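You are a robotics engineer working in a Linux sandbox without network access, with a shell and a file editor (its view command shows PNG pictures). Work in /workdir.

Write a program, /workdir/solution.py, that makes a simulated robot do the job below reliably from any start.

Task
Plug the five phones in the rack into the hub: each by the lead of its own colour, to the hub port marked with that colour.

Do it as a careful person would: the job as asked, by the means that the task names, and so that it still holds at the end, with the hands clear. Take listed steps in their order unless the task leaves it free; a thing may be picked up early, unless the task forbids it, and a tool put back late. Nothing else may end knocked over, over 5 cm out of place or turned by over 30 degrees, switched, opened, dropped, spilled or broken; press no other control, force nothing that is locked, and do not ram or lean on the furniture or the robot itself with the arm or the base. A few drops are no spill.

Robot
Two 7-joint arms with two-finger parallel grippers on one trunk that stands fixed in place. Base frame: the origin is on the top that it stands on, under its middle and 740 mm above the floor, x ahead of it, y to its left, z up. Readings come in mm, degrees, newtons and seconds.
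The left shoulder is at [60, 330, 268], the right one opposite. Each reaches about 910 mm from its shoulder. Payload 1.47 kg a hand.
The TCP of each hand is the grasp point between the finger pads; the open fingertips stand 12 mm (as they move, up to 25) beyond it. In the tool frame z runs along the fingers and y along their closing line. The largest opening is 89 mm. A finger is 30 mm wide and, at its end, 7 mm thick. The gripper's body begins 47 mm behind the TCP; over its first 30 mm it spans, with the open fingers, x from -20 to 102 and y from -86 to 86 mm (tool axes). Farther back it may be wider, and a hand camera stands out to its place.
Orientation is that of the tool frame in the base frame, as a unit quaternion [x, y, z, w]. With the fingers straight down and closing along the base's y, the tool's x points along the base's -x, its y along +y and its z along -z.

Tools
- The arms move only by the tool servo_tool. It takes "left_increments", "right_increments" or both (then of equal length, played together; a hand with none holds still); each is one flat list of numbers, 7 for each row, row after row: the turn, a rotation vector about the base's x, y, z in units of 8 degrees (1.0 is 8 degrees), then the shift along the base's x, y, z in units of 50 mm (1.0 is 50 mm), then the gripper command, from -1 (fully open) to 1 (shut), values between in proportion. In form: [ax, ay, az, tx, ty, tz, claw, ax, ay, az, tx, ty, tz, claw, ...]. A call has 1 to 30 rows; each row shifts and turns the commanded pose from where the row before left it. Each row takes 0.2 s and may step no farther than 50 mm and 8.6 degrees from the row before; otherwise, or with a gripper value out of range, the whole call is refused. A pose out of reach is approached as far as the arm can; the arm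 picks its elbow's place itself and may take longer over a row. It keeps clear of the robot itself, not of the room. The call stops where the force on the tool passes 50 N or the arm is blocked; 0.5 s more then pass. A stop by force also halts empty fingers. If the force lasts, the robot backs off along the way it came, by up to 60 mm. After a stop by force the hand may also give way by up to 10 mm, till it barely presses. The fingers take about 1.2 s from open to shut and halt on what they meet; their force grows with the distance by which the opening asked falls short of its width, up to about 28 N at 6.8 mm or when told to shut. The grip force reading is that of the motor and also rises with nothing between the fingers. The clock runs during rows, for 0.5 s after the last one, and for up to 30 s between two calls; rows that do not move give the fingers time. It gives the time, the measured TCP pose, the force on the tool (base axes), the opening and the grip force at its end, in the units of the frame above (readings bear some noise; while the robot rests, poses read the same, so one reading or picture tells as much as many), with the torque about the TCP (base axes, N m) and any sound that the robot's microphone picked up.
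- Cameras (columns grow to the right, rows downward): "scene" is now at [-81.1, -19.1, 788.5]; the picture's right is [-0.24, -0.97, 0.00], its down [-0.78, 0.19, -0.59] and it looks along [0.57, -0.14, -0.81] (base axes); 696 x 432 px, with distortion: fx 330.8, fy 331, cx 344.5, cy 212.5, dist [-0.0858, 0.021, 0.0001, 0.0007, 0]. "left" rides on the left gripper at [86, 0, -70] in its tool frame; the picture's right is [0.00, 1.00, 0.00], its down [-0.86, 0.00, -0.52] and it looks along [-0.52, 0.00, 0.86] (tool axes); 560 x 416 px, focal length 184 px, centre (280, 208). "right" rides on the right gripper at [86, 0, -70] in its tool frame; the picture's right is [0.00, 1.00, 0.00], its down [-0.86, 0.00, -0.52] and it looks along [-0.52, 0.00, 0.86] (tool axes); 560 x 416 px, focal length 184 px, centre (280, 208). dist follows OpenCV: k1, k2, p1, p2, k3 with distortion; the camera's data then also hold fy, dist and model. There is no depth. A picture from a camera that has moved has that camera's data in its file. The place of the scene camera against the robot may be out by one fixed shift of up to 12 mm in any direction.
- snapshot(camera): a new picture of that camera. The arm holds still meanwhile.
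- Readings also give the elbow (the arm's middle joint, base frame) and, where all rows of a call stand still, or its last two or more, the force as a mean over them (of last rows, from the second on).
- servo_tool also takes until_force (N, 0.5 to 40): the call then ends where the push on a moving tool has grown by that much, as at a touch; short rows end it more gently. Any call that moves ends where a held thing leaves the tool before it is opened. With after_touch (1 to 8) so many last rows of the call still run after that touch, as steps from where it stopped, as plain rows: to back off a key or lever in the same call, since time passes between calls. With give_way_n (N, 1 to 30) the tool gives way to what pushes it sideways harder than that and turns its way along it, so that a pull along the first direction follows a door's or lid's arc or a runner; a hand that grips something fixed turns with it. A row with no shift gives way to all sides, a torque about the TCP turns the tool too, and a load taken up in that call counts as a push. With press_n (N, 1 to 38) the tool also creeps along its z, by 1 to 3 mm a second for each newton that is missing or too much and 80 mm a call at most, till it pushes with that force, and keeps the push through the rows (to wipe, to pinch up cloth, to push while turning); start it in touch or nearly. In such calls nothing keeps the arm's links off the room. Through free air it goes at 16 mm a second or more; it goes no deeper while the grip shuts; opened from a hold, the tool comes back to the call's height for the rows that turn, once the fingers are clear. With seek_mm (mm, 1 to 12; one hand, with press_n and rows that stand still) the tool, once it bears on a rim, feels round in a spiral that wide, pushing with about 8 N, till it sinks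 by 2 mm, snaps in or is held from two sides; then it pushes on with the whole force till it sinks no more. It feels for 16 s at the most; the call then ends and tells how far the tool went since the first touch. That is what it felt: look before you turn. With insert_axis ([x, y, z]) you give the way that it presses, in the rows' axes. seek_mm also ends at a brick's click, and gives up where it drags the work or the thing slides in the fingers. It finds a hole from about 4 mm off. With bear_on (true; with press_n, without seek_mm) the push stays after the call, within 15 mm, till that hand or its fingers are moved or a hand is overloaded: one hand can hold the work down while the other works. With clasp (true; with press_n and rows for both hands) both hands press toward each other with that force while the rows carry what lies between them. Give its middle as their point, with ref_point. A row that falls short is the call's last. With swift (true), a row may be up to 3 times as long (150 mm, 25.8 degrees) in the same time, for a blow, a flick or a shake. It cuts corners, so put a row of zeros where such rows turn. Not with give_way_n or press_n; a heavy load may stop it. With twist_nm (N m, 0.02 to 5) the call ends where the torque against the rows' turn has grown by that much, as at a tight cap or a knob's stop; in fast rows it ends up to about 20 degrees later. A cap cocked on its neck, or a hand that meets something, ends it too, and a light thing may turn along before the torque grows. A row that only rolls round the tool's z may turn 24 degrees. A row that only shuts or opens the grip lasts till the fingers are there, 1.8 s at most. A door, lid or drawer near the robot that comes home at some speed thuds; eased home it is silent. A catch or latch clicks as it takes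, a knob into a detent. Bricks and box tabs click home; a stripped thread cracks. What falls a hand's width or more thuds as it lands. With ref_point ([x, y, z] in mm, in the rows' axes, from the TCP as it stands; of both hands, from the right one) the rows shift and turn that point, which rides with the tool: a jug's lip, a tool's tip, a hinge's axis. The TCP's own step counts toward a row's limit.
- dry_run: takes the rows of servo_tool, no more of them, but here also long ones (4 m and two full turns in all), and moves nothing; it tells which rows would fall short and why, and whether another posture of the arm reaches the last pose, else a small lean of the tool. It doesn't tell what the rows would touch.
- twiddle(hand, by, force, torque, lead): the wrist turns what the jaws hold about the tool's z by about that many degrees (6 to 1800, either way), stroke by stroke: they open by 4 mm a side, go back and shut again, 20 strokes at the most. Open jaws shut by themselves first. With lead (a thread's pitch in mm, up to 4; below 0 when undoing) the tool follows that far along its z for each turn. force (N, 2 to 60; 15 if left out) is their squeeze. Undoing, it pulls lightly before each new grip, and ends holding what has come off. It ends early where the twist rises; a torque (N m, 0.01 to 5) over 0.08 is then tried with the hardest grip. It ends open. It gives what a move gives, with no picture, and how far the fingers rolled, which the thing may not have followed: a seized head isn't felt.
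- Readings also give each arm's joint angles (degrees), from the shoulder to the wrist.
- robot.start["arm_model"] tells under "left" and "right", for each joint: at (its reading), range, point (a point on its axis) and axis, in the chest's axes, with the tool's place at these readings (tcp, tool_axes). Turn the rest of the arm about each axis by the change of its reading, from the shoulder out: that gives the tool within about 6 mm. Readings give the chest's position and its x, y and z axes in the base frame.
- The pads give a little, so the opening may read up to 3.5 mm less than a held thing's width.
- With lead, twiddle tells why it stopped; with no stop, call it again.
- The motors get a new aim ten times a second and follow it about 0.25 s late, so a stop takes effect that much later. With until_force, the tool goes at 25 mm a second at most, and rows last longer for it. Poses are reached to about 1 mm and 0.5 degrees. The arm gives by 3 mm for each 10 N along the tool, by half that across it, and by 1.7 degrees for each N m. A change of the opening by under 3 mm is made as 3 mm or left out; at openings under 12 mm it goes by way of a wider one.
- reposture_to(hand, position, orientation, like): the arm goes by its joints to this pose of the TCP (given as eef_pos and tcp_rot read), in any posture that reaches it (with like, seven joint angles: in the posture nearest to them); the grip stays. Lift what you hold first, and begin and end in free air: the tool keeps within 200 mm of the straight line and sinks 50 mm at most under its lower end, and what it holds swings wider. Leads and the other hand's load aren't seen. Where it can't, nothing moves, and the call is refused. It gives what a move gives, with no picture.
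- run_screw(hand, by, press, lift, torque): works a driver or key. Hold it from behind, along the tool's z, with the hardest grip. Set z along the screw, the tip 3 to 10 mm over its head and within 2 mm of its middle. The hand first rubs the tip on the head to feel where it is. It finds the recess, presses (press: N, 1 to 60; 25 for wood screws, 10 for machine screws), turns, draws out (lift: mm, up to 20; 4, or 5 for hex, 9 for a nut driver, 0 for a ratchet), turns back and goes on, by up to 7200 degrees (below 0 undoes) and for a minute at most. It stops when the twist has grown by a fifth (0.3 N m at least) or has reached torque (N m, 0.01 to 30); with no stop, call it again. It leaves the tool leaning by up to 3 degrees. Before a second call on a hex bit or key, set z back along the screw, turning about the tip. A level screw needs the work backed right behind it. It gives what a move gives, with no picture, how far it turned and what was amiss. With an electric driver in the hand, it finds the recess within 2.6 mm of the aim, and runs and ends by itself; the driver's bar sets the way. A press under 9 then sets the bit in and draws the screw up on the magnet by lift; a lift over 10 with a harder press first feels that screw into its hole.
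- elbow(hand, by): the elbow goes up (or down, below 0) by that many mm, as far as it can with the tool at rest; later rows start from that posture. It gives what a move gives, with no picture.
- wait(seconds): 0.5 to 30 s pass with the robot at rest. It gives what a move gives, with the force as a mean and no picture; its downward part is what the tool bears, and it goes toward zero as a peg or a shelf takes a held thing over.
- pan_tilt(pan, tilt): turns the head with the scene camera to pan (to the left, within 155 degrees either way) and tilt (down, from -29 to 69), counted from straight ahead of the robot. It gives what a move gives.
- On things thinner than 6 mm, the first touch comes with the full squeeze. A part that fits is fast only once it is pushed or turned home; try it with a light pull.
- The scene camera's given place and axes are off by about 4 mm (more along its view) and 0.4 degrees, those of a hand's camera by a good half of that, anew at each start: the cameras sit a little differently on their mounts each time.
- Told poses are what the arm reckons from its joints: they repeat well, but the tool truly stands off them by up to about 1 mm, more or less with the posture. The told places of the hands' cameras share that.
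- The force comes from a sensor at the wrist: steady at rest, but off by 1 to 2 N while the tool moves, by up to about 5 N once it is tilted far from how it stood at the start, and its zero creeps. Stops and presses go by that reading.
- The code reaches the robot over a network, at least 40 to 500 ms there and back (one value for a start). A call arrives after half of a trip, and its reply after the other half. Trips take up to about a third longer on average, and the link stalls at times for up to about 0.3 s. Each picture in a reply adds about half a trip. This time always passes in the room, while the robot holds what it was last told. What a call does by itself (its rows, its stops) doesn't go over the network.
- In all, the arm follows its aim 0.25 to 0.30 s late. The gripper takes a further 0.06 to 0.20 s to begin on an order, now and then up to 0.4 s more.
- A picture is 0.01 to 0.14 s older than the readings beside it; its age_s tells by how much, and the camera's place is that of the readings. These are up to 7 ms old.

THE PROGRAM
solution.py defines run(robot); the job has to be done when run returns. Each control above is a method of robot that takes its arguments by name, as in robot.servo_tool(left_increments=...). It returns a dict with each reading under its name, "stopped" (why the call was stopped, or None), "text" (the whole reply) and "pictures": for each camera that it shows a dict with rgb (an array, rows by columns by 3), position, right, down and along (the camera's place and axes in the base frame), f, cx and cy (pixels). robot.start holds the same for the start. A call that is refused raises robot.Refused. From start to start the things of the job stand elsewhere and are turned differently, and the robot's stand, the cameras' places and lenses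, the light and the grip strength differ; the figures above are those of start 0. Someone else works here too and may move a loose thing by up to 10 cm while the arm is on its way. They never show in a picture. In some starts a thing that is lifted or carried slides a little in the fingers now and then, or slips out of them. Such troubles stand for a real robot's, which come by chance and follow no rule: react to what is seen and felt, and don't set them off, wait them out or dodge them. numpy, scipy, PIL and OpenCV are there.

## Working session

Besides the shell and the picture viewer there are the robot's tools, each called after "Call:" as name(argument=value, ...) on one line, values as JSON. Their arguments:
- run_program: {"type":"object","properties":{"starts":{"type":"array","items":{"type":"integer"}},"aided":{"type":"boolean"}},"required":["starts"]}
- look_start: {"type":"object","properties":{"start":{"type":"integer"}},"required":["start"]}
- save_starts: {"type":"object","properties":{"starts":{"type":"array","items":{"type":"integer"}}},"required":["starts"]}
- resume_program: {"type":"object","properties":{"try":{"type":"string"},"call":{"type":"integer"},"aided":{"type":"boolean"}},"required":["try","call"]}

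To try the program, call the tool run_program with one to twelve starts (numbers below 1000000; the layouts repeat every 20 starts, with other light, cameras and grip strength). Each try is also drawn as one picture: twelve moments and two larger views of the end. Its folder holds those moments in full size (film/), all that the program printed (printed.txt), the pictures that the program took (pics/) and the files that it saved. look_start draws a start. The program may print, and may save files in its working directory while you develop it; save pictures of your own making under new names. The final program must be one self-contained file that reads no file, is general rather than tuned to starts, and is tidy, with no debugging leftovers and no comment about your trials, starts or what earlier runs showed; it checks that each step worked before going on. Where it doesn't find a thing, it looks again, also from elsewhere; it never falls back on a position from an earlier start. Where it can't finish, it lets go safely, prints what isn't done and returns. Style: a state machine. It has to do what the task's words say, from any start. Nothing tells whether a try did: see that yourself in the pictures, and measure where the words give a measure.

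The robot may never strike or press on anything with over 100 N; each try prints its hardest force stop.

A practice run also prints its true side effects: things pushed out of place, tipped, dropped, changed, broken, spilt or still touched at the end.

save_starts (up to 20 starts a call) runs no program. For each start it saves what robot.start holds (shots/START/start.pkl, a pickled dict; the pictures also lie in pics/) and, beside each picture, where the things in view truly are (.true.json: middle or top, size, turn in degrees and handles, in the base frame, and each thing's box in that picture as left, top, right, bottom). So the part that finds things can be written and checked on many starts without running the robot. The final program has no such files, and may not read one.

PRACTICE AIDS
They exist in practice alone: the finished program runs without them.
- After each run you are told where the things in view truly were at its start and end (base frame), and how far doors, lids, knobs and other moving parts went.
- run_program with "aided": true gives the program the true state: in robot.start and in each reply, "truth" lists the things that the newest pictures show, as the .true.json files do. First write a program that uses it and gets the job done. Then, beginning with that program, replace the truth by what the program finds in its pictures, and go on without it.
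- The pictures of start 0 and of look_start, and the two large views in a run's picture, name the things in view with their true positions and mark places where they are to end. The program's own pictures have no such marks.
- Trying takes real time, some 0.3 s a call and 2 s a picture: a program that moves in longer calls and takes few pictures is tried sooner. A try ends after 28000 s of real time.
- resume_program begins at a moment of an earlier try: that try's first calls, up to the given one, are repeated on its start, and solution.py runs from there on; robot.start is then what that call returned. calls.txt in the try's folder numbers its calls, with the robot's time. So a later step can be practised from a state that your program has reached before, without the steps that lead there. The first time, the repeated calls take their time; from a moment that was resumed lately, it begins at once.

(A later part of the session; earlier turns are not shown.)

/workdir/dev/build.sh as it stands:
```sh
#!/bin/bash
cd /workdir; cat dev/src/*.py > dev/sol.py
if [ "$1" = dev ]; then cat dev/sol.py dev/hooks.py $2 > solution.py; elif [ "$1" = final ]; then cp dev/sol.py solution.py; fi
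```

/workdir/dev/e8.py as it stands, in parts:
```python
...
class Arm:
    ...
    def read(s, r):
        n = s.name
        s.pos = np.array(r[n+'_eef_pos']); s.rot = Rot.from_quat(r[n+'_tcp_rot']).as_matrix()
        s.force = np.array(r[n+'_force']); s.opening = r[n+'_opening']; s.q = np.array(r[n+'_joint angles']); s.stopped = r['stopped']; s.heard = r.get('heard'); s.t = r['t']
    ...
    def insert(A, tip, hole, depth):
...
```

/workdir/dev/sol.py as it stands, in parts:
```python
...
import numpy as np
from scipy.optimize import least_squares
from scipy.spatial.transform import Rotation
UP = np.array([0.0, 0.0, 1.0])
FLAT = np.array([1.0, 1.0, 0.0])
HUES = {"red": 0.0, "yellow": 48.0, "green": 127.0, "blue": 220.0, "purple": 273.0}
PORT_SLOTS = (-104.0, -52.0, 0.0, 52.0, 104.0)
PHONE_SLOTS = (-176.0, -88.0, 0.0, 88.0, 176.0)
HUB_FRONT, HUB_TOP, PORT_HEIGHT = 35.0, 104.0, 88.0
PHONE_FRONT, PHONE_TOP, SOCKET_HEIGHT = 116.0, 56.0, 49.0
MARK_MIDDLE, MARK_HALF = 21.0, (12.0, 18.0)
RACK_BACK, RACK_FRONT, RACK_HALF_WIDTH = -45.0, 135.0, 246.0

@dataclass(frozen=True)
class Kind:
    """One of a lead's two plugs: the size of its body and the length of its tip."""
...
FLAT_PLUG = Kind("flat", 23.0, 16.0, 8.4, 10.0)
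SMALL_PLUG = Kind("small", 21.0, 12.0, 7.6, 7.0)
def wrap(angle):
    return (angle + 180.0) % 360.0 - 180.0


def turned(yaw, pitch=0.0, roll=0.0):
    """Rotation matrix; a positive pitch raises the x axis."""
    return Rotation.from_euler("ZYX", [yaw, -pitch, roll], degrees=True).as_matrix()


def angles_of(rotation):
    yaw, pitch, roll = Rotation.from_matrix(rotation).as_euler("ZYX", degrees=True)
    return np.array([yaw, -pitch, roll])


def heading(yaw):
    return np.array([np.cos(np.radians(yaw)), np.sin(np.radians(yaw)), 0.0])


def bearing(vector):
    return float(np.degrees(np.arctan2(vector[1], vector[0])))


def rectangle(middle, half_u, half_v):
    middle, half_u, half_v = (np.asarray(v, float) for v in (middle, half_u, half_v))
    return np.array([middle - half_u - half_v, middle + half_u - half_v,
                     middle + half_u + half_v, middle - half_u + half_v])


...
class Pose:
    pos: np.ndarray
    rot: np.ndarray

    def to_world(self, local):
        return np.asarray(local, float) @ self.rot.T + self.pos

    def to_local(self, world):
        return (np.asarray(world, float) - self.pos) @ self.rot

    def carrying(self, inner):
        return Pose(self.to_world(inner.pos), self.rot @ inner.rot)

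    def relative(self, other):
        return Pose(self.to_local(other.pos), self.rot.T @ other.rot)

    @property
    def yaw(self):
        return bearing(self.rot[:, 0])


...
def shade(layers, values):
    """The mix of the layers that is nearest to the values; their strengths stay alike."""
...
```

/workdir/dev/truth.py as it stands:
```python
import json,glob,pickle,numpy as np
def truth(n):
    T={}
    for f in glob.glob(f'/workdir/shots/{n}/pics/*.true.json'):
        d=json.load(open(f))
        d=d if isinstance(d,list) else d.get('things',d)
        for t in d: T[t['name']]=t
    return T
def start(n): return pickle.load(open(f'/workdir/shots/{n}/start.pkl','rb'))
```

View /workdir/tmp/a.png

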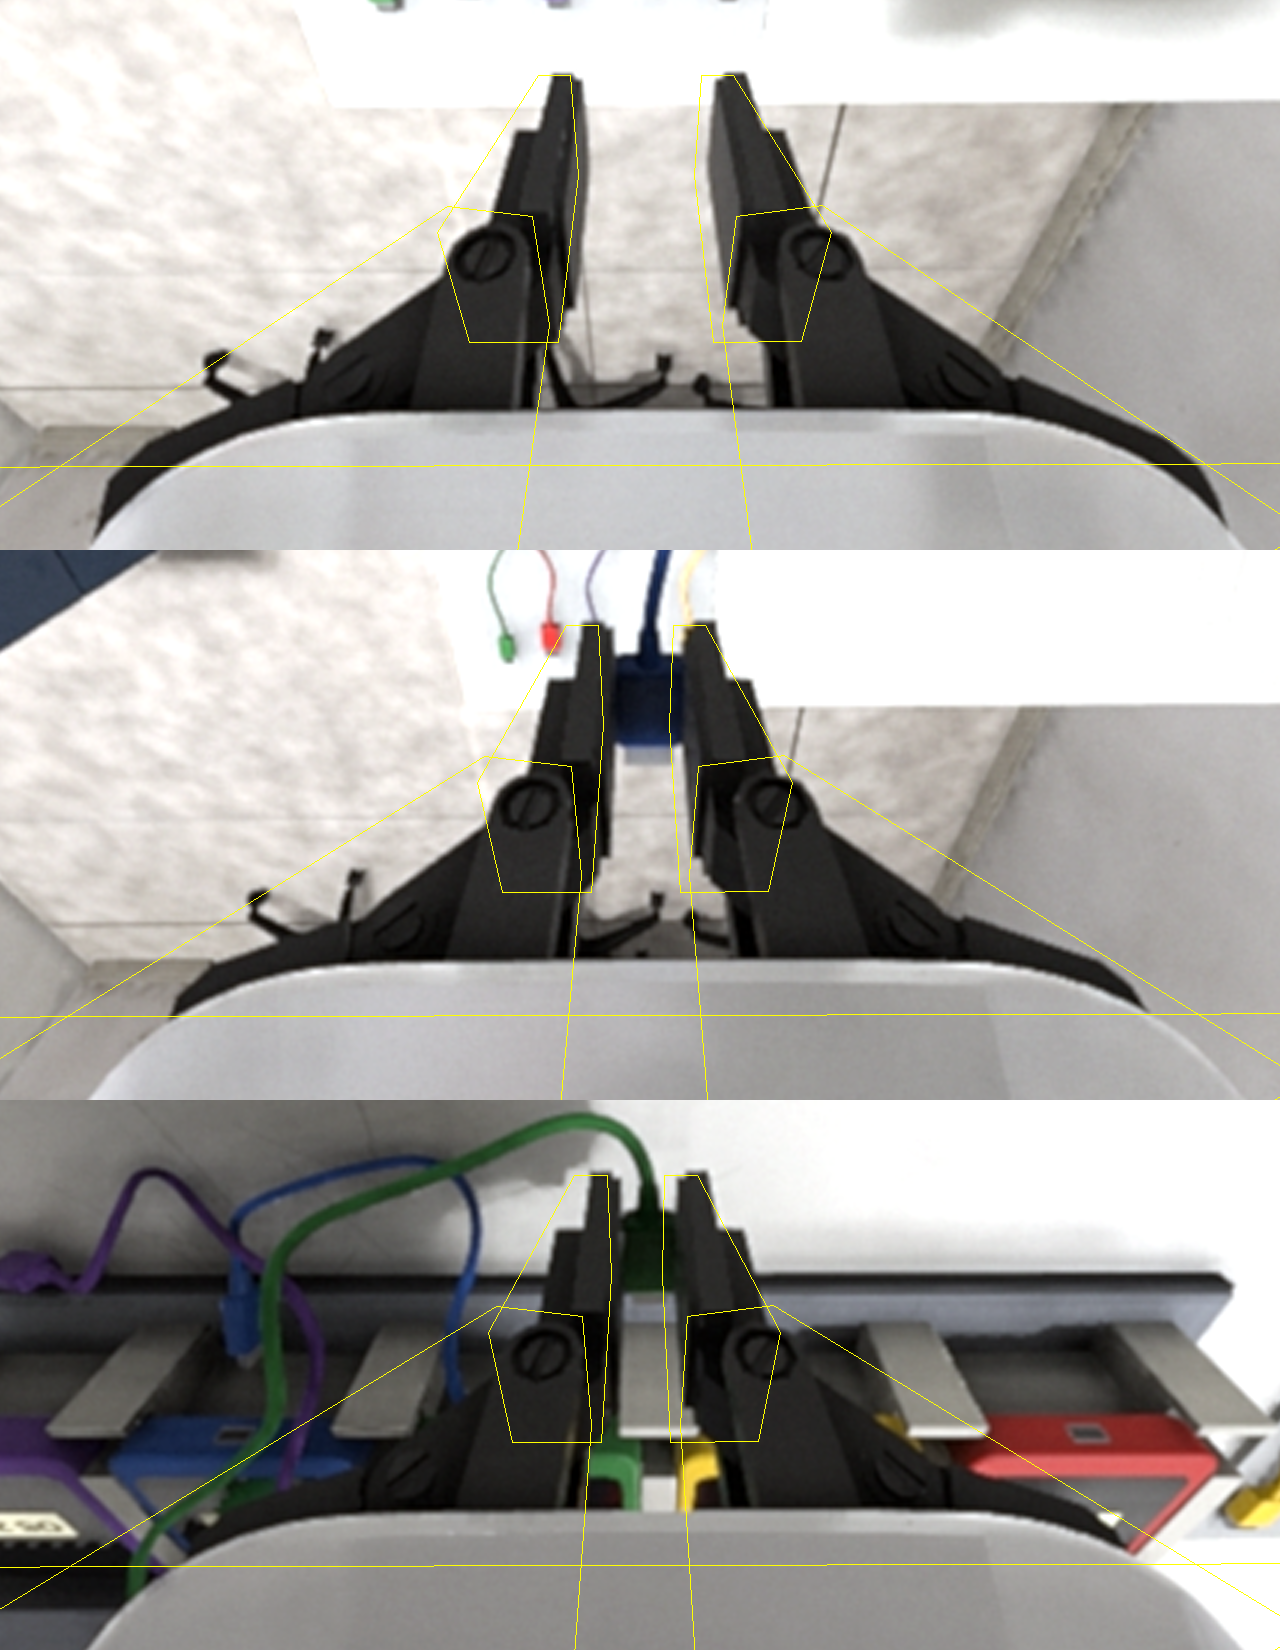

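```bash
cd /workdir; python3 - <<'E'
import re
p='dev/src/10_geometry.py'; s=open(p).read()
s=s.replace("from scipy.optimize import least_squares","from scipy.optimize import least_squares, linear_sum_assignment")
s=s.replace('''@dataclass
class Pose:''','''def box(low, high):
    return np.array([[x, y, z] for x in (low[0], high[0]) for y in (low[1], high[1]) for z in (low[2], high[2])], float)


@dataclass
class Pose:''')
s=s.replace('''    @property
    def yaw(self):
        return bearing(self.rot[:, 0])
''','''    def inverse(self):
        return Pose(-self.pos @ self.rot, self.rot.T)

    @property
    def yaw(self):
        return bearing(self.rot[:, 0])

    @property
    def pitch(self):
        return float(np.degrees(np.arcsin(np.clip(self.rot[2, 0], -1, 1))))
''')
open(p,'w').write(s)
E
cat > dev/src/20_picture.py <<'E'
# ------------------------------------------------------------------ pictures

class Picture:
    """A white-balanced picture with its camera, corrected by the camera's mount."""

    def __init__(self, data, mount=None, hand=None, opening=0.0):
        self.data, self.hand, self.opening = data, hand, opening
        self.mount = np.zeros(6) if mount is None else mount
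        axes = np.column_stack([data["right"], data["down"], data["along"]])
        self.told = Pose(np.array(data["position"], float), Rotation.from_matrix(axes).as_matrix())
        rgb = np.asarray(data["rgb"], np.float32)
        light = rgb.mean(2)
        plain = (np.ptp(rgb, axis=2) < 0.3 * light) & (rgb.max(2) < 250)
        bright = plain & (light >= np.percentile(light[plain], 55))
        self.rgb = rgb * (200.0 / np.median(rgb[bright], axis=0)).astype(np.float32)
        red, green, blue = self.rgb.transpose(2, 0, 1)
        self.chroma = np.dstack([red - (green + blue) / 2, (green - blue) * np.float32(np.sqrt(0.75))])
        self.shape = light.shape
        self._tints = {}

    def camera(self, mount=None):
        mount = self.mount if mount is None else mount
        return self.told.carrying(Pose(mount[:3], Rotation.from_rotvec(mount[3:], degrees=True).as_matrix()))

    def project(self, points, camera=None):
        """Pixel places (column, row) of points in the base frame."""
        local = (camera or self.camera()).to_local(points)
        depth = np.maximum(local[..., 2], 1e-3)
        x, y = np.clip(local[..., 0] / depth, -9, 9), np.clip(local[..., 1] / depth, -9, 9)
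        if "dist" in self.data:
            k1, k2, p1, p2, k3 = self.data["dist"]
            r2 = x * x + y * y
            gain = 1 + r2 * (k1 + r2 * (k2 + r2 * k3))
            x, y = (x * gain + 2 * p1 * x * y + p2 * (r2 + 2 * x * x),
                    y * gain + 2 * p2 * x * y + p1 * (r2 + 2 * y * y))
        focal = self.data["f"]
        return np.stack([self.data["cx"] - 0.5 + focal * x,
                         self.data["cy"] - 0.5 + self.data.get("fy", focal) * y], -1)

    def tint(self, colour):
        """How much of the colour each pixel holds; greys and other colours give nothing."""
        if colour not in self._tints:
            hue = heading(HUES[colour]).astype(np.float32)
            along = self.chroma @ hue[:2]
            across = np.abs(self.chroma @ np.array([-hue[1], hue[0]]))
            self._tints[colour] = np.maximum(along - 3.0 * np.maximum(across - 0.25 * along - 3.0, 0), 0)
        return self._tints[colour]

    def share(self, colour):
        """The colour's cover of each pixel, from 0 to 1, evened out over light and shade."""
        tint = cv2.GaussianBlur(self.tint(colour), (0, 0), 0.6)
        level = cv2.GaussianBlur(cv2.dilate(tint, np.ones((5, 5))), (0, 0), 1.0)
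        floor = 45.0 if colour == "yellow" else 24.0
        return np.clip(2.0 * tint / np.maximum(level, floor) - 0.6, 0, 1)

    def sample(self, image, points):
        """The image's values where these points (rows by columns by 3) appear."""
        pixels = self.project(points).astype(np.float32)
        return cv2.remap(image, pixels[..., 0], pixels[..., 1], cv2.INTER_LINEAR)

    def outline(self, points, grow=0):
        """A mask of the points' convex outline."""
        mask = np.zeros(self.shape, np.uint8)
        hull = cv2.convexHull(np.round(self.project(points)).astype(np.int32))
        cv2.fillConvexPoly(mask, hull, 1)
        if grow:
            cv2.polylines(mask, [hull], True, 1, 2 * grow + 1)
        return mask.astype(bool)

    def gripper(self, grow=2):
        """A mask of the hand that carries the camera, for openings up to 40 mm."""
        mask = np.zeros(self.shape, bool)
        if self.hand is not None:
            half = self.opening / 2
            finger = [(half, -25), (half + 7, -25), (half, 15), (half + 15, 12)]
            lever = [(half + 2, 12), (half + 16, 12), (half + 2, 50), (62, 50)]
            parts = [[(x, side * y, z) for x in (-15, 15) for y, z in part] for part in (finger, lever) for side in (-1, 1)]
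            for part in parts + [box((-20, -50, 50), (35, 50, 80))]:
                mask |= self.outline(self.hand.to_world(part), grow)
        return mask


def ground_grid(low, high, step, height):
    """Level points between two corners; rows run along x, columns along y."""
    x, y = np.meshgrid(np.arange(low[0], high[0], step), np.arange(low[1], high[1], step), indexing="ij")
    return np.dstack([x, y, np.full_like(x, height, dtype=float)])


class Patch:
    """Some pixels of one picture and their tint, to be explained by the faces of a model."""

    def __init__(self, picture, colour, region):
        rows, columns = np.nonzero(region)
        self.picture, self.pixels = picture, np.column_stack([columns, rows]).astype(float)
        self.values = picture.tint(colour)[region].astype(float)
        self.level = np.percentile(self.values, 85) if len(self.values) >= 30 else 0.0
        self.shows = self.level > 10.0

    def cover(self, quad, blur=1.15):
        """How much of each pixel a convex four-cornered face covers in a soft picture."""
        sides = quad[[1, 2, 3, 0]] - quad
        sense = np.sign(sides[0, 0] * sides[1, 1] - sides[0, 1] * sides[1, 0])
        inward = sense * sides[:, ::-1] * (-1, 1) / (np.hypot(sides[:, :1], sides[:, 1:]) + 1e-9)
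        inside = np.tanh((self.pixels @ inward.T - (quad * inward).sum(1)) / blur) / 2
        return np.maximum(inside[:, 0] + inside[:, 2], 0) * np.maximum(inside[:, 1] + inside[:, 3], 0)

    def errors(self, layers):
        """What is left when the faces' layers are mixed to match the tint, in alike strengths."""
        layers = np.column_stack(layers)
        total = layers.sum(1)
        level = max(total @ self.values / (total @ total + 1e-6), 0.5 * self.level)
        pull = 1.5 * np.eye(layers.shape[1])
        strengths = np.linalg.solve(layers.T @ layers + pull, layers.T @ self.values + pull.diagonal() * level)
        return (layers @ np.maximum(strengths, 0.35 * level) - self.values) / self.level


def solve(errors, start, scale):
    """Robust least squares."""
    return least_squares(errors, start, loss="soft_l1", f_scale=0.15, x_scale=scale,
                         max_nfev=20, ftol=1e-4, xtol=1e-4).x


def root_mean_square(values):
    return float(np.sqrt(np.mean(np.square(values))))


E
cat > dev/src/30_rack.py <<'E'
# ---------------------------------------------------------------------- rack

@dataclass
class Rack:
    """Where the rack stands, and the b of each colour's hub port and phone."""
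    pose: Pose
    ports: dict
    phones: dict

    def point(self, a, b, z=0.0):
        return self.pose.to_world((a, b, z))

    def socket(self, colour, kind):
        """The mouth of the socket that takes this plug, in rack axes."""
        if kind is FLAT_PLUG:
            return np.array([HUB_FRONT, self.ports[colour], PORT_HEIGHT])
        return np.array([PHONE_FRONT, self.phones[colour], SOCKET_HEIGHT])

    def distance(self, point):
        """How far a point lies outside the rack's footprint."""
        a, b, _ = self.pose.to_local(point)
        return float(np.hypot(max(RACK_BACK - a, a - RACK_FRONT, 0), max(abs(b) - RACK_HALF_WIDTH, 0)))

    def coloured_parts(self, picture, colour, grow=3):
        """A mask of the phone and the hub's mark that share a lead's colour."""
        phone, port = self.phones[colour], self.ports[colour]
        return (picture.outline(self.pose.to_world(box((20, phone - 39, 41), (PHONE_FRONT + 1, phone + 39, PHONE_TOP))), grow)
                | picture.outline(self.pose.to_world(box((8, port - 19, 95), (HUB_FRONT, port + 19, HUB_TOP))), grow))


def spot_rack(pictures):
    """The rack's rough pose from the row of five coloured marks, or None."""
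    step, best, found = 4.0, 2.2, None
    grid = ground_grid((-320, -560), (320, 560), step, HUB_TOP)
    for picture in pictures:
        shares = [picture.share(colour) for colour in HUES]
        for yaw in range(-42, 43, 3):
            points = Pose(np.array([400.0, 0.0, 0.0]), turned(yaw)).to_world(grid)
            marks = []
            for share in shares:
                view = picture.sample(share, points)
                around = (cv2.boxFilter(view, -1, (15, 11), normalize=False)
                          - cv2.boxFilter(view, -1, (11, 9), normalize=False)) / 66
                marks.append(cv2.blur(view, (9, 5)) - 1.5 * around)
            slots = np.array([np.roll(marks, -round(b / step), axis=2) for b in PORT_SLOTS])
            score = np.minimum(slots.max(0).sum(0), slots.max(1).sum(0))
            peak = np.unravel_index(score.argmax(), score.shape)
            if score[peak] > best:
                best, found = score[peak], Pose((points[peak] - MARK_MIDDLE * heading(yaw)) * FLAT, turned(yaw))
    return found


def read_colours(pictures, pose, slots, low, high, height):
    """Gives each colour the slot whose patch, between two corners, shows it best."""
    seen = np.zeros((len(HUES), len(slots)))
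    for picture in pictures:
        for row, colour in enumerate(HUES):
            share = picture.share(colour)
            for column, b in enumerate(slots):
                patch = pose.to_world(ground_grid(low, high, 1.5, height) + (0, b, 0))
                seen[row, column] = max(seen[row, column], picture.sample(share, patch).mean())
    rows, columns = linear_sum_assignment(-seen)
    if np.sort(seen[rows, columns])[1] < 0.25:
        return None
    return {colour: slots[column] for colour, column in zip(HUES, columns)}


def read_rack(pictures, pose):
    ports = read_colours(pictures, pose, PORT_SLOTS, (14, -12), (29, 13), HUB_TOP)
    phones = read_colours(pictures, pose, PHONE_SLOTS, (PHONE_FRONT - 9, -25), (PHONE_FRONT + 1, 26), PHONE_TOP)
    return Rack(pose, ports, phones) if ports and phones else None


class MarkPatch(Patch):
    """One of the hub's marks, with the stripe below it on the hub's front."""

    def __init__(self, picture, colour, pose, b, margin, hidden):
        self.top = rectangle((MARK_MIDDLE, b, HUB_TOP), (MARK_HALF[0], 0, 0), (0, MARK_HALF[1], 0))
        self.stripe = rectangle((HUB_FRONT, b, STRIPE_HEIGHT), (0, 0, STRIPE_HALF), (0, MARK_HALF[1], 0))
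        super().__init__(picture, colour, picture.outline(pose.to_world(self.top), margin) & ~hidden)

    def misfit(self, pose, camera):
        layers = [self.cover(self.picture.project(pose.to_world(self.top), camera))]
        if pose.to_local(camera.pos)[0] > HUB_FRONT + 5:
            layers.append(self.cover(self.picture.project(pose.to_world(self.stripe), camera)))
        return self.errors(layers)


def fit_rack(pictures, rack, calibrate=False):
    """Fits the marks to one camera's pictures. Gives the rack's pose and the camera's mount, or None."""
    state = np.concatenate([np.zeros(3), pictures[0].mount])
    spread = np.array([30, 30, 10, 2, 2, 2, 0.3, 0.3, 0.3])
    free = 9 if calibrate else 3

    def pose_at(values):
        return Pose(rack.pose.pos + (values[0], values[1], 0), turned(rack.pose.yaw + values[2]))

    def misfits(values):
        values = np.concatenate([values, state[len(values):]])
        pose, cameras = pose_at(values), {picture: picture.camera(values[3:]) for picture in pictures}
        return [patch.misfit(pose, cameras[patch.picture]) for patch in patches]

    for margin in (8, 3):
        patches = []
        for picture in pictures:
            hidden = picture.gripper(6 if calibrate else 2)
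            patches += [MarkPatch(picture, colour, pose_at(state), b, margin, hidden) for colour, b in rack.ports.items()]
        patches = [patch for patch in patches if patch.shows]
        if len(patches) < 2:
            return None
        state[:free] = solve(lambda values: np.concatenate(misfits(values) + [0.3 * values / spread[:free]]),
                             state[:free], np.array([1, 1, 0.5, 1, 1, 1, 0.3, 0.3, 0.3])[:free])
        if calibrate:
            for picture in pictures:
                picture.mount = state[3:].copy()
    matched = sum(root_mean_square(misfit) < 0.2 for misfit in misfits(state))
    return (pose_at(state), state[3:]) if matched >= max(2, 0.5 * len(patches)) else None


def measure_socket(picture, rack, colour):
    """Where the phone's socket shows against its place in the rack (along b and z), or None."""
    step, mouth = 0.25, rack.socket(colour, SMALL_PLUG)
    z, b = np.mgrid[-7:7 + step:step, -14:14 + step:step]
    points = rack.pose.to_world(mouth + np.dstack([np.zeros_like(b), b, z]))
    face = picture.sample(picture.tint(colour), points)
    z, b = np.mgrid[-4.5:4.5 + step:step, -8:8 + step:step]
    hole = (1 - np.tanh((np.abs(b) - 5.5) / 0.8)) * (1 - np.tanh((np.abs(z) - 2.9) / 1.1))
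    match = cv2.matchTemplate(face, -hole.astype(np.float32), cv2.TM_CCOEFF_NORMED)
    row, column = np.unravel_index(match.argmax(), match.shape)
    if match[row, column] < 0.75:
        return None
    return (np.array([column, row]) - (np.array(match.shape[::-1]) - 1) / 2) * step


E
sed -i 's/^MARK_MIDDLE, MARK_HALF = 21.0, (12.0, 18.0)/MARK_MIDDLE, MARK_HALF, STRIPE_HEIGHT, STRIPE_HALF = 21.0, (12.0, 18.0), 98.5, 2.5/' dev/src/10_geometry.py
bash dev/build.sh; cat > dev/t3.py <<'E'
import sys,time; sys.path.insert(0,'/workdir/dev')
from util import load
from sol import *
from truth import *
np.set_printoptions(precision=1,suppress=True)
for n in range(20):
    s=start(n); T=truth(n); t0=time.time()
    P=[Picture(s['pictures'][h]) for h in ('left','right','scene')]
    r=[spot_rack([p]) for p in P]; t1=time.time()-t0
    h=T.get('flashing hub')
    if h: c=np.array(h['centre'])*FLAT; yaw=h['yaw']-90
    else: h=T['cased phone']; yaw=h['yaw']-90; c=np.array(h['centre'])*FLAT-turned(yaw)@[40,-176,0]
    out=[]
    for p,q in zip(P,r):
        if q is None: out.append(None); continue
        rk=read_rack([p],q); f=rk and fit_rack([p],rk)
        out.append((str((q.pos-c)[:2]),round(q.yaw-yaw), rk and ''.join(k[0] for k in sorted(rk.ports,key=rk.ports.get))+' '+''.join(k[0] for k in sorted(rk.phones,key=rk.phones.get)), f and (str((f[0].pos-c)[:2]),round(f[0].yaw-yaw,1))))
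    print(n,round(t1,1),out)
E
python3 dev/t3.py
```

```text
0 0.9 [('[ 2.6 -3.3]', 1, 'yrbpg rygbp', ('[ 2.8 -3.2]', -0.2)), None, ('[  7.9 -14.8]', 1, 'yrbpg rygbp', ('[  6.2 -15.2]', 0.0))]
1 0.8 [('[-0.3  1.2]', 1, 'yrbpg rygbp', ('[-0.   0.2]', -0.3)), ('[3.6 0.6]', 1, 'yrbpg rygbp', ('[ 4.2 -0.2]', -0.2)), ('[-10.3   2.5]', -2, 'yrbpg rygbp', ('[-8.5  2.6]', -0.5))]
2 0.8 [('[ 0.2 -1. ]', 1, 'yrbpg rygbp', ('[ 1.2 -1.6]', 0.2)), None, ('[-0.2 -5. ]', 1, 'yrbpg rygbp', ('[-0.4 -3.4]', 0.1))]
3 0.8 [('[ 3.9 -0.4]', -1, 'yrbpg rygbp', ('[ 3.1 -0.8]', -0.0)), None, ('[ 1. -5.]', 2, 'yrbpg rygbp', ('[ 2.1 -3. ]', 0.3))]
4 0.9 [('[-1.3 -6.4]', 0, 'yrbpg rygbp', ('[-0.5 -4.1]', 0.2)), None, ('[ 6.1 12.1]', 0, 'yrbpg rygbp', ('[ 4.2 12.4]', 0.4))]
5 0.8 [('[-1.3 -2. ]', 1, 'yrbpg rygbp', ('[-2.6  1. ]', 0.1)), None, ('[-18.6  17. ]', 1, 'yrbpg rygbp', ('[-17.7  15.6]', 0.4))]
6 0.8 [('[-6.  0.]', 2, 'yrbpg rygbp', ('[-4.8  1.9]', 0.6)), ('[  2.  -58.3]', -1, None, None), ('[9.2 1.4]', -1, 'yrbpg rygbp', ('[9.7 2.7]', 0.3))]
7 0.8 [('[3.5 3.1]', -1, 'yrbpg rygbp', ('[2.3 1.9]', 0.3)), ('[ -3.2 -48.6]', -1, 'gyrbp prygb', ('[ -1.4 -49.6]', 0.3)), ('[11.7  6.7]', -1, 'yrbpg rygbp', ('[11.   4.7]', 0.4))]
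8 0.8 [('[-0.4 -2.1]', -1, 'yrbpg rygbp', ('[ 0.7 -0.8]', 0.2)), ('[-0.6 -6.1]', -1, 'yrbpg rygbp', ('[-0.3 -6.7]', 0.3)), ('[0.2 9.9]', -1, 'yrbpg rygbp', ('[0.6 8.3]', 0.2))]
9 0.8 [('[-2. -2.]', 1, 'yrbpg rygbp', ('[-2.  -0.5]', 0.6)), None, ('[-0.2  9.9]', 1, 'yrbpg rygbp', ('[-0.3  8.1]', 0.8))]
10 0.8 [('[ 0.9 -0.8]', -1, 'yrbpg rygbp', ('[ 1.  -0.8]', -0.1)), None, ('[-7.7 10.8]', -1, 'yrbpg rygbp', ('[-7.1 11.4]', 0.1))]
11 0.8 [('[ 5.5 -3.1]', 0, 'yrbpg rygbp', ('[ 4.3 -1.4]', -0.5)), ('[4.7 0.8]', 0, 'yrbpg rygbp', ('[3.6 1.2]', -0.6)), ('[ 5.5 -3.1]', 0, 'yrbpg rygbp', ('[ 7.  -2.1]', -0.1))]
12 0.8 [('[ 0.6 -0. ]', -1, 'yrbpg rygbp', ('[2.7 1.5]', -0.5)), None, ('[ 5.  -7.8]', -1, 'yrbpg rygbp', ('[ 6.  -8.5]', -0.2))]
13 0.8 [('[0.6 0.3]', -2, 'yrbpg rygbp', ('[0.8 1.4]', -0.3)), None, ('[-13.8  -2.5]', 1, 'yrbpg rygbp', ('[-12.2  -2.6]', 0.2))]
14 0.8 [('[2.9 0.7]', 1, 'yrbpg rygbp', ('[3.6 0.8]', -0.4)), ('[-1.  -0.3]', 1, 'yrbpg rygbp', ('[-0.5 -1.3]', 0.4)), ('[ 4.9 -7. ]', 1, 'yrbpg rygbp', ('[ 6.6 -8.2]', 0.4))]
15 0.8 [('[-4.  0.]', -1, 'yrbpg rygbp', ('[-2.4 -0. ]', -0.2)), ('[  4. -44.]', -1, 'gyrbp prygb', ('[  6.1 -44.3]', -0.1)), ('[ 0. -4.]', -1, 'yrbpg rygbp', ('[-1.1 -5. ]', 0.4))]
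16 0.8 [('[-3.1 -0.4]', 1, 'yrbpg rygbp', ('[-2.8  1.1]', -0.3)), None, ('[11.5  3. ]', -2, 'yrbpg rygbp', ('[11.7  1.1]', -0.9))]
17 0.8 [('[-1.  0.]', 0, 'yrbpg rygbp', ('[-0.7  0.2]', 0.5)), None, ('[11.  8.]', 0, 'yrbpg rygbp', ('[10.4  8.2]', 0.4))]
18 0.8 [('[-1.2 -3.6]', 0, 'yrbpg rygbp', ('[-0.5 -1.4]', -0.4)), None, ('[4.8 9.5]', 0, 'yrbpg rygbp', ('[5.8 9.5]', -0.3))]
19 0.8 [('[3.4 1.9]', -1, 'yrbpg rygbp', ('[3.  1.3]', 0.4)), None, ('[-4.4  6.4]', -1, 'yrbpg rygbp', ('[-4.5  5.2]', 0.7))]
```

```bash
cd /workdir; sed -i 's/step, best, found = 4.0, 2.2, None/step, best, found = 4.0, 2.6, None/; s/if np.sort(seen\[rows, columns\])\[1\] < 0.25:/if seen[rows, columns].min() < 0.2:/' dev/src/30_rack.py
cat > dev/src/50_arm.py <<'E'
# ---------------------------------------------------------------------- arms

FLIP = np.diag([1.0, -1.0, -1.0])
FULL_OPENING, FINGERTIP, FINGER_HALF_WIDTH = 88.8, 25.0, 15.0
REACH = (205.0, 715.0)


class Setback(Exception):
    """A step did not work; the state machine recovers from it."""


class Arm:
    """One arm, steered by its hand frame: at the TCP, x toward the camera, z up the fingers."""

    def __init__(self, robot, name):
        self.robot, self.name = robot, name
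        self.side = 1.0 if name == "left" else -1.0
        self.shoulder = np.array([60.0, 330.0 * self.side, 0.0])
        self.mount, self.claw = np.zeros(6), -1.0
        self.read(robot.start)

    def read(self, reply):
        self.hand = Pose(np.array(reply[f"{self.name}_eef_pos"], float),
                         Rotation.from_quat(reply[f"{self.name}_tcp_rot"]).as_matrix() @ FLIP)
        self.force = np.array(reply[f"{self.name}_force"], float)
        self.opening = reply[f"{self.name}_opening"]
        self.joints = np.array(reply[f"{self.name}_joint angles"], float)
        self.stopped, self.heard = reply.get("stopped"), str(reply.get("heard") or "")

    @property
    def pos(self):
        return self.hand.pos

    @property
    def yaw(self):
        """The hand's yaw, counted on past half a turn as the wrist is wound."""
        wound = bearing(self.pos - self.shoulder) + self.side * self.joints[6]
        return wound + wrap(self.hand.yaw - wound)

    def easiest_yaw(self, point, yaw):
        """The same heading, counted so that the wrist is least wound at that point."""
        straight = bearing(point - self.shoulder)
        return straight + wrap(yaw - straight)

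    def overreach(self, point):
        radius = np.linalg.norm((point - self.shoulder)[:2])
        return max(REACH[0] - radius, radius - REACH[1], 0.0)

    def within_reach(self, point):
        offset = (point - self.shoulder) * FLAT
        radius = np.linalg.norm(offset)
        return point + offset * (np.clip(radius, *REACH) / radius - 1)

    def play(self, rows, **limits):
        for first in range(0, len(rows), 30):
            numbers = [float(value) for row in rows[first:first + 30] for value in (*row, self.claw)]
            self.read(self.robot.servo_tool(**{f"{self.name}_increments": numbers}, **limits))
            if self.stopped:
                break

    def travel(self, *waypoints, step=40.0, turn=8.0, **limits):
        """Goes through (position, yaw[, pitch]) waypoints; tells whether it got to the last."""
        pos, rot, rows = self.pos, self.hand.rot, []
        angles = np.array([self.yaw, *angles_of(rot)[1:]])
        for goal, yaw, *pitch in waypoints:
            change = np.array([yaw, sum(pitch), 0.0]) - angles
            count = int(max(np.linalg.norm(goal - pos) / step, np.abs(change).sum() / turn)) + 1
            for k in range(1, count + 1):
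                following = turned(*(angles + change * k / count))
                rows.append([*Rotation.from_matrix(following @ rot.T).as_rotvec(degrees=True) / 8, *(goal - pos) / count / 50])
                rot = following
            pos, angles = np.array(goal, float), angles + change
        self.play(rows, **limits)
        return not self.stopped and np.linalg.norm(self.pos - pos) < 8.0

    def go(self, *waypoints, **options):
        if not self.travel(*waypoints, **options):
            raise Setback(f"the {self.name} arm was held up")

    def shift(self, offset, step=30.0, **limits):
        count = int(np.linalg.norm(offset) / step) + 1
        self.play([[0, 0, 0, *np.asarray(offset) / count / 50]] * count, **limits)

    def settle(self, goal, tolerance=0.4):
        for _ in range(3):
            if np.abs(goal - self.pos).max() < tolerance:
                break
            self.shift(0.9 * (goal - self.pos))

    def grip(self, opening):
        self.claw = float(np.clip(1 - 2 * opening / FULL_OPENING, -1, 1))
        self.play([[0.0] * 6])

    def look(self):
        data = self.robot.snapshot(camera=self.name)["pictures"][self.name]
        return Picture(data, self.mount, self.hand, self.opening)


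E
cat > dev/x1.py <<'E'
import pickle,time
np.set_printoptions(precision=2,suppress=True,linewidth=200)
def run(robot):
    T={t['name']:t for t in robot.start['truth']}
    store={'cal':{}, 'plugs':[], 'T':T}
    L,R=Arm(robot,'left'),Arm(robot,'right')
    pose=spot_rack([Picture(p) for p in robot.start['pictures'].values()]); ry=pose.yaw
    park={'left':np.array([330.,330,300]),'right':np.array([350.,-400,300])}
    for A in (L,R): A.claw=1-2*28/88.8
    R.go((park['right'],0))
    for A in (L,R):
        pics=[]
        for turn,z,back in [(-100,190,20),(0,260,20),(75,170,20),(0,150,-70)]:
            yaw=ry+turn*A.side
            p=pose.to_world((21,0,z))-heading(yaw)*back
            A.go((p,yaw)); pics.append(A.look()); r=A.hand.relative(pics[-1].told); print(A.name,r.pos,angles_of(r.rot),A.joints)
        pose=spot_rack(pics[1:2]); rack=read_rack(pics,pose)
        store['cal'][A.name]=[(p.data,p.hand.pos,p.hand.rot,p.opening) for p in pics]
        t0=time.time(); f=fit_rack(pics,rack,True); print(f[0].pos,f[0].yaw,f[1],time.time()-t0,T.get('flashing hub',{}).get('centre'),T.get('flashing hub',{}).get('yaw'))
        A.mount=f[1]; pose=f[0]
        A.go((A.pos+100*UP,ry),(park[A.name],0))
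    for name in ['purple flat plug','blue small plug','red flat plug','yellow small plug','green flat plug']:
        t=T[name]; c=np.array(t['centre']); yaw=R.easiest_yaw(c,t['yaw']-90); F=Pose(c,turned(yaw)); pics=[]
        for o in [(-45,50,85),(-45,-50,85),(10,0,42)]:
            ok=R.travel((R.within_reach(F.to_world(o)),yaw)); pics.append(R.look()); r=R.hand.relative(pics[-1].told); print(name,ok,R.pos-F.to_world(o),r.pos,R.joints)
        store['plugs'].append((name,[(p.data,p.hand.pos,p.hand.rot,p.opening) for p in pics]))
        if name.startswith('green'):
            R.shift([0,0,-30],step=2.5,until_force=3); print('touch',R.pos,R.joints,R.stopped); R.grip(0); print(R.opening); R.grip(28)
        R.go((R.pos+80*UP,yaw),(np.array([450,-330,200.]),yaw*.6))
    pickle.dump(store,open('store.pkl','wb'))
E
bash dev/build.sh; cat dev/sol.py dev/x1.py > solution.py
```

```text
(no output)
```

Call:
run_program(starts=[13,0,7], aided=true)

```text
start 13: the program ran to its end; ended at 101 s after 58 calls; force stops 0; side effects: none; picture: runs/011_start13/film.png
truly, at the start (base frame, mm): green lead middle [430.0, -377.0, 7.0]; green flat plug middle [287.0, -375.0, 9.0], turned 89.0 degrees; green small plug middle [572.0, -379.0, 9.0], turned -91.0 degrees; red lead middle [419.0, -339.0, 7.0]; red flat plug middle [563.0, -341.0, 9.0], turned -91.0 degrees; red small plug middle [278.0, -337.0, 9.0], turned 89.0 degrees; purple lead middle [431.0, -301.0, 7.0]; purple flat plug middle [287.0, -299.0, 9.0], turned 89.0 degrees; purple small plug middle [572.0, -303.0, 9.0], turned -91.0 degrees; blue lead middle [418.0, -263.0, 7.0]; blue flat plug middle [562.0, -265.0, 9.0], turned -91.0 degrees; blue small plug middle [277.0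, -261.0, 9.0], turned 89.0 degrees; yellow lead middle [429.0, -225.0, 7.0]; yellow flat plug middle [285.0, -223.0, 9.0], turned 89.0 degrees; yellow small plug middle [570.0, -227.0, 9.0], turned -91.0 degrees; flashing hub middle [364.0, 122.0, 86.0], turned 95.0 degrees
truly, at the end (base frame, mm): green lead middle [430.0, -377.0, 7.0]; green flat plug middle [287.0, -375.0, 9.0], turned 89.0 degrees; green small plug middle [572.0, -379.0, 9.0], turned -91.0 degrees; red lead middle [419.0, -339.0, 7.0]; red flat plug middle [563.0, -341.0, 9.0], turned -91.0 degrees; red small plug middle [278.0, -337.0, 9.0], turned 89.0 degrees; purple lead middle [431.0, -301.0, 7.0]; purple flat plug middle [287.0, -299.0, 9.0], turned 89.0 degrees; purple small plug middle [572.0, -303.0, 9.0], turned -91.0 degrees; blue lead middle [418.0, -263.0, 7.0]; blue flat plug middle [562.0, -265.0, 9.0], turned -91.0 degrees; blue small plug middle [277.0, -261.0, 9.0], turned 89.0 degrees; yellow lead middle [429.0, -225.0, 7.0]; yellow flat plug middle [285.0, -223.0, 9.0], turned 89.0 degrees; yellow small plug middle [570.0, -227.0, 9.0], turned -91.0 degrees; lead mat middle [425.0, -301.0, 3.0], turned 89.0 degrees
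94] [  1.9  -1.9  25.8 132.6   1.2  48.7  32.8]
[364.77 121.52   0.  ] 4.6508171314921025 [-0.18  1.82 -2.12  0.35 -0.14 -0.08] 0.5319879055023193 [364.0, 122.0, 86.0] 95.0
right [86.29 -0.83 70.26] [-90.     0.06 148.81] [ 15.2  21.2  43.  102.3 -16.   62.7 -42.1]
right [86.36  0.72 70.95] [-90.08  -0.03 149.  ] [29.1 15.4 30.7 94.9 -8.  71.8 55. ]
right [85.56  1.6  71.46] [-90.04  -0.03 148.83] [ 38.   23.   21.2  98.4  -9.5  60.4 131.6]
right [86.08  0.77 70.77] [-90.06  -0.02 148.98] [ 26.7  34.2  29.5  87.1 -17.9  63.8  54. ]
[367.05 122.5    0.  ] 4.945892461150394 [-0.    3.65  2.72  0.17 -0.06 -0.24] 0.46768975257873535 [364.0, 122.0, 86.0] 95.0
purple flat plug True [4.22 2.52 0.3 ] [86.6   0.53 70.5 ] [ 12.1 -49.   16.9 177.8  16.5  51.1  13.7]
purple flat plug True [22.77 -1.89 -0.3 ] [86.4   1.02 70.3 ] [ -7.6 -47.8   2.2 178.2   2.8  49.6  -6.9]
purple flat plug True [-0.1   0.17 -0.3 ] [86.18  0.81 70.72] [ -0.2 -24.6  10.7 174.4   8.   30.5   3.9]
blue small plug True [-0.18  0.12 -0.3 ] [86.38  0.42 70.15] [ 17.8 -47.9  23.9 176.5  21.9  51.1  21.2]
blue small plug True [32.17  4.21  0.3 ] [86.65  0.31 69.93] [  0.1 -48.5   9.1 178.2   9.2  50.2   1.4]
blue small plug True [-0.1  -0.03  0.5 ] [86.34  0.23 70.59] [  5.  -25.6  16.2 174.6  13.6  31.3   8.6]
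red flat plug True [-0.82  0.28  0.4 ] [85.16 -0.48 70.13] [ -3.6  24.3  -3.2 107.8   2.   48.1 173.2]
red flat plug True [ 0.53 -0.81 -1.1 ] [84.89 -0.79 70.58] [ 26.2  26.6 -24.7 107.6  14.2  48.7 175.4]
red flat plug True [-0.6   0.43  0.2 ] [84.95 -0.15 70.83] [ 23.9  22.2 -25.6 122.7  15.5  38.3 168.5]
yellow small plug True [ 2.48  0.88 -0.9 ] [84.89 -0.62 70.38] [   9.9   25.9   -4.9  105.7    2.6   48.4 -175. ]
yellow small plug True [ 0.33 -1.21 -0.9 ] [84.88 -0.67 71.07] [  16.7   28.8   -1.6  100.9    0.9   50.2 -164.6]
yellow small plug True [-0.5   0.53  0.7 ] [85.15 -0.2  70.32] [  13.    22.5   -1.4  119.1    1.8   38.4 -168.6]
green flat plug True [22.12  0.62 -0.7 ] [86.15  0.56 70.73] [ -5.4 -48.3  10.1 178.2  10.   49.8  -4. ]
green flat plug True [ 1.17 -0.49  0.5 ] [86.44  0.85 70.63] [-24.7 -47.9  -4.4 178.1  -3.7  49.9 -24.3]
green flat plug True [-0.8  -0.23  0.3 ] [86.2  -0.13 70.4 ] [-13.8 -24.4   4.2 174.6   2.7  29.8 -11.9]
touch [ 296.6 -376.    30.6] [-14.1 -17.8   4.3 175.    2.5  22.8 -11.8] stopped in row 11 (right hand): the force on the tool changed by as much as was asked; the commanded pose now lies on the row's line, as far along as the tool got
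16.0

start 0: the program ran to its end; ended at 100 s after 58 calls; force stops 0; side effects: none; picture: runs/011_start0/film.png
truly, at the start (base frame, mm): green lead middle [516.0, -419.0, 7.0]; green flat plug middle [374.0, -432.0, 9.0], turned 96.0 degrees; green small plug middle [657.0, -405.0, 9.0], turned -85.0 degrees; red lead middle [501.0, -382.0, 7.0]; red flat plug middle [644.0, -368.0, 9.0], turned -85.0 degrees; red small plug middle [360.0, -395.0, 9.0], turned 95.0 degrees; purple lead middle [508.0, -343.0, 7.0]; purple flat plug middle [365.0, -357.0, 9.0], turned 96.0 degrees; purple small plug middle [649.0, -330.0, 9.0], turned -85.0 degrees; blue lead middle [492.0, -306.0, 7.0]; blue flat plug middle [634.0, -293.0, 9.0], turned -85.0 degrees; blue small plug middle [351.0, -320.0, 9.0], turned 95.0 degrees; yellow lead middle [498.0, -268.0, 7.0]; yellow flat plug middle [355.0, -281.0, 9.0], turned 96.0 degrees; yellow small plug middle [639.0, -254.0, 9.0], turned -85.0 degrees; flashing hub middle [334.0, 61.0, 86.0], turned 95.0 degrees
truly, at the end (base frame, mm): green lead middle [516.0, -419.0, 7.0]; green flat plug middle [374.0, -433.0, 9.0], turned 96.0 degrees; red lead middle [501.0, -382.0, 7.0]; red flat plug middle [644.0, -368.0, 9.0], turned -85.0 degrees; red small plug middle [360.0, -395.0, 9.0], turned 95.0 degrees; purple lead middle [508.0, -343.0, 7.0]; purple flat plug middle [365.0, -357.0, 9.0], turned 96.0 degrees; purple small plug middle [649.0, -330.0, 9.0], turned -85.0 degrees; blue lead middle [492.0, -306.0, 7.0]; blue flat plug middle [635.0, -293.0, 9.0], turned -85.0 degrees; blue small plug middle [351.0, -320.0, 9.0], turned 95.0 degrees; yellow lead middle [498.0, -268.0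, 7.0]; yellow flat plug middle [355.0, -281.0, 9.0], turned 96.0 degrees; yellow small plug middle [639.0, -254.0, 9.0], turned -85.0 degrees; lead mat middle [502.0, -344.0, 3.0], turned 95.0 degrees; cased phone middle [359.0, 239.0, 49.0], turned 95.0 degrees
 [ 17.    2.3  18.6 128.   -0.6  49.8  41.6]
[335.71  61.08   0.  ] 4.729274959017942 [ 1.88  0.43 -2.39  0.24  0.14  0.1 ] 0.6844444274902344 [334.0, 61.0, 86.0] 95.0
right [86.04  0.61 70.83] [-90.08   0.06 148.97] [ 27.2   4.6  24.2 118.2  -2.   57.8 -53.8]
right [84.79  0.6  70.71] [-90.    -0.09 148.88] [ 30.7   0.6  24.2 111.   -0.4  68.5  49.4]
right [85.06 -0.56 70.4 ] [-90.02  -0.05 148.75] [ 34.9  10.6  20.9 114.8  -4.6  55.4 127. ]
right [84.88  0.37 70.61] [-90.    -0.04 148.93] [ 24.4  20.2  25.7 106.3 -10.2  56.   48.5]
[334.78  61.41   0.  ] 4.601709030617569 [ 1.11 -1.98 -3.1   0.53  0.34  0.52] 0.6725146770477295 [334.0, 61.0, 86.0] 95.0
purple flat plug True [ 0.48 -0.02  0.1 ] [84.29  1.16 70.19] [  6.6 -30.7  -3.2 169.3  -2.3  41.4   0.1]
purple flat plug True [-0.07  2.03  0.1 ] [84.44  0.54 70.59] [ -3.8 -25.9 -14.8 165.5  -9.8  40.  -15.7]
purple flat plug True [-0.25 -0.85 -0.2 ] [84.95  0.1  70.37] [  4.4  -7.7  -9.9 160.   -2.9  27.7  -8.9]
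blue small plug True [-0.21 -0.49 -0.4 ] [84.42  0.2  69.86] [ 11.3 -33.    2.2 170.9   1.4  42.    7.1]
blue small plug True [0.17 0.93 0.1 ] [84.7   0.44 70.61] [ -1.4 -31.6 -10.2 169.6  -7.6  41.8  -9.5]
blue small plug True [ 0.04 -0.57 -0.1 ] [84.51  0.35 70.25] [  6.6 -10.5  -5.1 162.9  -1.5  27.6  -2.2]
red flat plug True [-0.29 -0.91 -0.2 ] [86.4  -0.26 70.53] [  6.9  42.4 -20.2  81.2  16.   59.  158.4]
red flat plug True [ 1.53 -0.83  0.7 ] [86.56 -0.82 70.37] [ 16.2  39.9 -19.8  84.9  15.1  58.  167.6]
red flat plug True [-0.94  0.67 -0.7 ] [86.44 -0.53 70.46] [ 14.6  34.6 -20.9 102.4  16.   45.8 160.9]
yellow small plug True [-0.99  0.19  1.7 ] [86.55 -0.28 70.7 ] [ -10.    39.9   16.9   84.1  -12.4   58.3 -175.2]
yellow small plug True [-0.37 -0.03 -0.1 ] [86.6  -0.27 70.87] [  -1.8   40.8   18.4   83.3  -14.    58.1 -165.5]
yellow small plug True [ 0.06 -1.03  0.2 ] [86.58 -0.62 70.45] [  -8.7   33.9   18.2  102.7  -14.1   45.4 -168.2]
green flat plug True [-0.52 -0.82  0.6 ] [84.73  0.27 70.57] [-30.4 -28.4  20.8 166.4  14.7  41.5 -28.9]
green flat plug True [ 0.23  1.23 -0.2 ] [84.85  0.6  70.46] [-42.6 -16.5  14.  158.3   6.5  38.1 -40.2]
green flat plug True [-0.95 -1.65  0.1 ] [85.    0.59 70.59] [-38.8  -4.1  21.7 155.9   3.5  27.7 -26.5]
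touch [ 383.5 -432.3   30.2] [-39.1   0.6  21.5 156.1  -0.3  23.  -23.8] stopped in row 11 (right hand): the force on the tool changed by as much as was asked; the commanded pose now lies on the row's line, as far along as the tool got
16.1

start 7: the program ran to its end; ended at 116 s after 58 calls; force stops 0; side effects: none; picture: runs/011_start7/film.png
truly, at the start (base frame, mm): green lead middle [464.0, -453.0, 7.0]; green flat plug middle [321.0, -449.0, 9.0], turned 88.0 degrees; green small plug middle [606.0, -457.0, 9.0], turned -92.0 degrees; red lead middle [454.0, -415.0, 7.0]; red flat plug middle [597.0, -419.0, 9.0], turned -92.0 degrees; red small plug middle [312.0, -410.0, 9.0], turned 88.0 degrees; purple lead middle [466.0, -377.0, 7.0]; purple flat plug middle [322.0, -373.0, 9.0], turned 88.0 degrees; purple small plug middle [607.0, -381.0, 9.0], turned -92.0 degrees; blue lead middle [454.0, -338.0, 7.0]; blue flat plug middle [597.0, -343.0, 9.0], turned -92.0 degrees; blue small plug middle [313.0, -334.0, 9.0], turned 88.0 degrees; yellow lead middle [465.0, -301.0, 7.0]; yellow flat plug middle [321.0, -297.0, 9.0], turned 88.0 degrees; yellow small plug middle [606.0, -305.0, 9.0], turned -92.0 degrees; flashing hub middle [357.0, 27.0, 86.0], turned 88.0 degrees
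truly, at the end (base frame, mm): green lead middle [464.0, -453.0, 7.0]; green flat plug middle [321.0, -450.0, 9.0], turned 88.0 degrees; green small plug middle [606.0, -457.0, 9.0], turned -92.0 degrees; red lead middle [454.0, -415.0, 7.0]; red flat plug middle [597.0, -419.0, 9.0], turned -92.0 degrees; red small plug middle [312.0, -410.0, 9.0], turned 88.0 degrees; purple lead middle [466.0, -377.0, 7.0]; purple flat plug middle [322.0, -373.0, 9.0], turned 88.0 degrees; purple small plug middle [607.0, -381.0, 9.0], turned -92.0 degrees; blue lead middle [454.0, -338.0, 7.0]; blue flat plug middle [597.0, -343.0, 9.0], turned -92.0 degrees; blue small plug middle [313.0, -334.0, 9.0], turned 88.0 degrees; yellow lead middle [465.0, -301.0, 7.0]; yellow flat plug middle [321.0, -297.0, 9.0], turned 88.0 degrees; yellow small plug middle [606.0, -305.0, 9.0], turned -92.0 degrees; lead mat middle [460.0, -377.0, 3.0], turned 88.0 degrees
[ 24.1  10.5  14.3 117.7  -2.9  52.2  36.9]
[358.63  26.85   0.  ] -1.5788577744076697 [-1.66  2.08 -1.71  0.6  -0.06 -0.28] 0.5676131248474121 [357.0, 27.0, 86.0] 88.0
right [85.15  0.7  70.15] [-90.06  -0.02 148.85] [ 20.5   1.9  25.8 121.3  -0.5  57.3 -50.2]
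right [85.41 -0.73 70.54] [-90.02  -0.06 148.81] [ 22.   -1.9  27.8 113.8   0.6  68.   52.3]
right [85.77 -0.55 70.86] [-89.95   0.01 148.92] [ 25.1   8.5  25.8 117.5  -4.3  55.1 131.2]
right [86.41 -1.63 70.92] [-90.24  -0.04 148.78] [ 12.7  17.5  31.9 111.3 -11.2  54.1  53. ]
[357.64  26.03   0.  ] -2.185325619003524 [ 1.97  0.79  2.89  0.51 -0.34  0.23] 0.45636916160583496 [357.0, 27.0, 86.0] 88.0
purple flat plug True [0.03 0.46 0.4 ] [84.15 -0.79 70.59] [ -1.5 -42.3   5.5 175.5   4.7  47.1   1.4]
purple flat plug True [-0.58 -0.4   0.5 ] [85.48  0.19 69.9 ] [-17.1 -38.   -8.1 173.3  -6.5  44.4 -16.9]
purple flat plug True [-0.29 -0.85  0.2 ] [84.98 -0.91 70.2 ] [ -8.1 -15.9  -1.3 167.9  -0.8  28.   -6.7]
blue small plug True [-0.87 -0.94  0.3 ] [85.67 -1.22 70.54] [  5.4 -45.   10.2 176.7   9.2  48.1   8.5]
blue small plug True [ 1.42  0.5  -0.1 ] [85.48 -0.5  70.51] [-11.7 -44.2  -3.6 176.6  -2.8  47.7 -10.3]
blue small plug True [-0.69  0.65 -0.6 ] [85.32 -0.3  70.77] [ -3.5 -18.6   3.4 170.4   2.3  28.3  -0.4]
red flat plug True [ 0.57 -0.16  0.5 ] [86.42  0.37 70.4 ] [ -4.2  33.1 -11.5  94.5   8.2  53.3 162.9]
red flat plug True [-0.52 -0.7  -0.4 ] [86.13  0.03 70.46] [  5.3  30.9 -10.9  98.2   6.8  51.7 173.5]
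red flat plug True [0.69 1.25 0.5 ] [86.34 -0.05 70.02] [  2.1  26.6 -12.1 113.4   8.2  40.3 167.1]
yellow small plug True [-1.23  0.44  1.1 ] [86.02  1.06 70.6 ] [ -13.3   31.5   12.7   97.1   -8.2   52.3 -175.3]
yellow small plug True [-0.12 -0.5   0.3 ] [86.46 -0.19 70.5 ] [  -5.1   33.4   14.6   94.6  -10.    53.3 -164.6]
yellow small plug True [-0.01  0.25  0.1 ] [86.23  0.56 70.4 ] [ -10.9   27.4   14.4  112.5   -9.8   41.3 -168.5]
green flat plug True [ 0.33  1.16 -0.6 ] [85.2  -0.53 70.5 ] [-31.7 -40.9  19.  174.1  17.6  46.3 -27.5]
green flat plug True [-0.38 -0.3   0.  ] [85.08 -0.45 70.55] [-45.8 -26.4   8.7 166.1   6.2  40.5 -40.9]
green flat plug True [-0.29 -0.85  0.5 ] [85.16 -0.61 70.26] [-40.3 -12.2  18.2 164.    8.1  27.7 -27.5]
touch [ 330.4 -449.9   29.9] [-41.2  -6.8  18.7 164.4   5.8  22.  -25.8] stopped in row 11 (right hand): the force on the tool changed by as much as was asked; the commanded pose now lies on the row's line, as far along as the tool got
16.0
```

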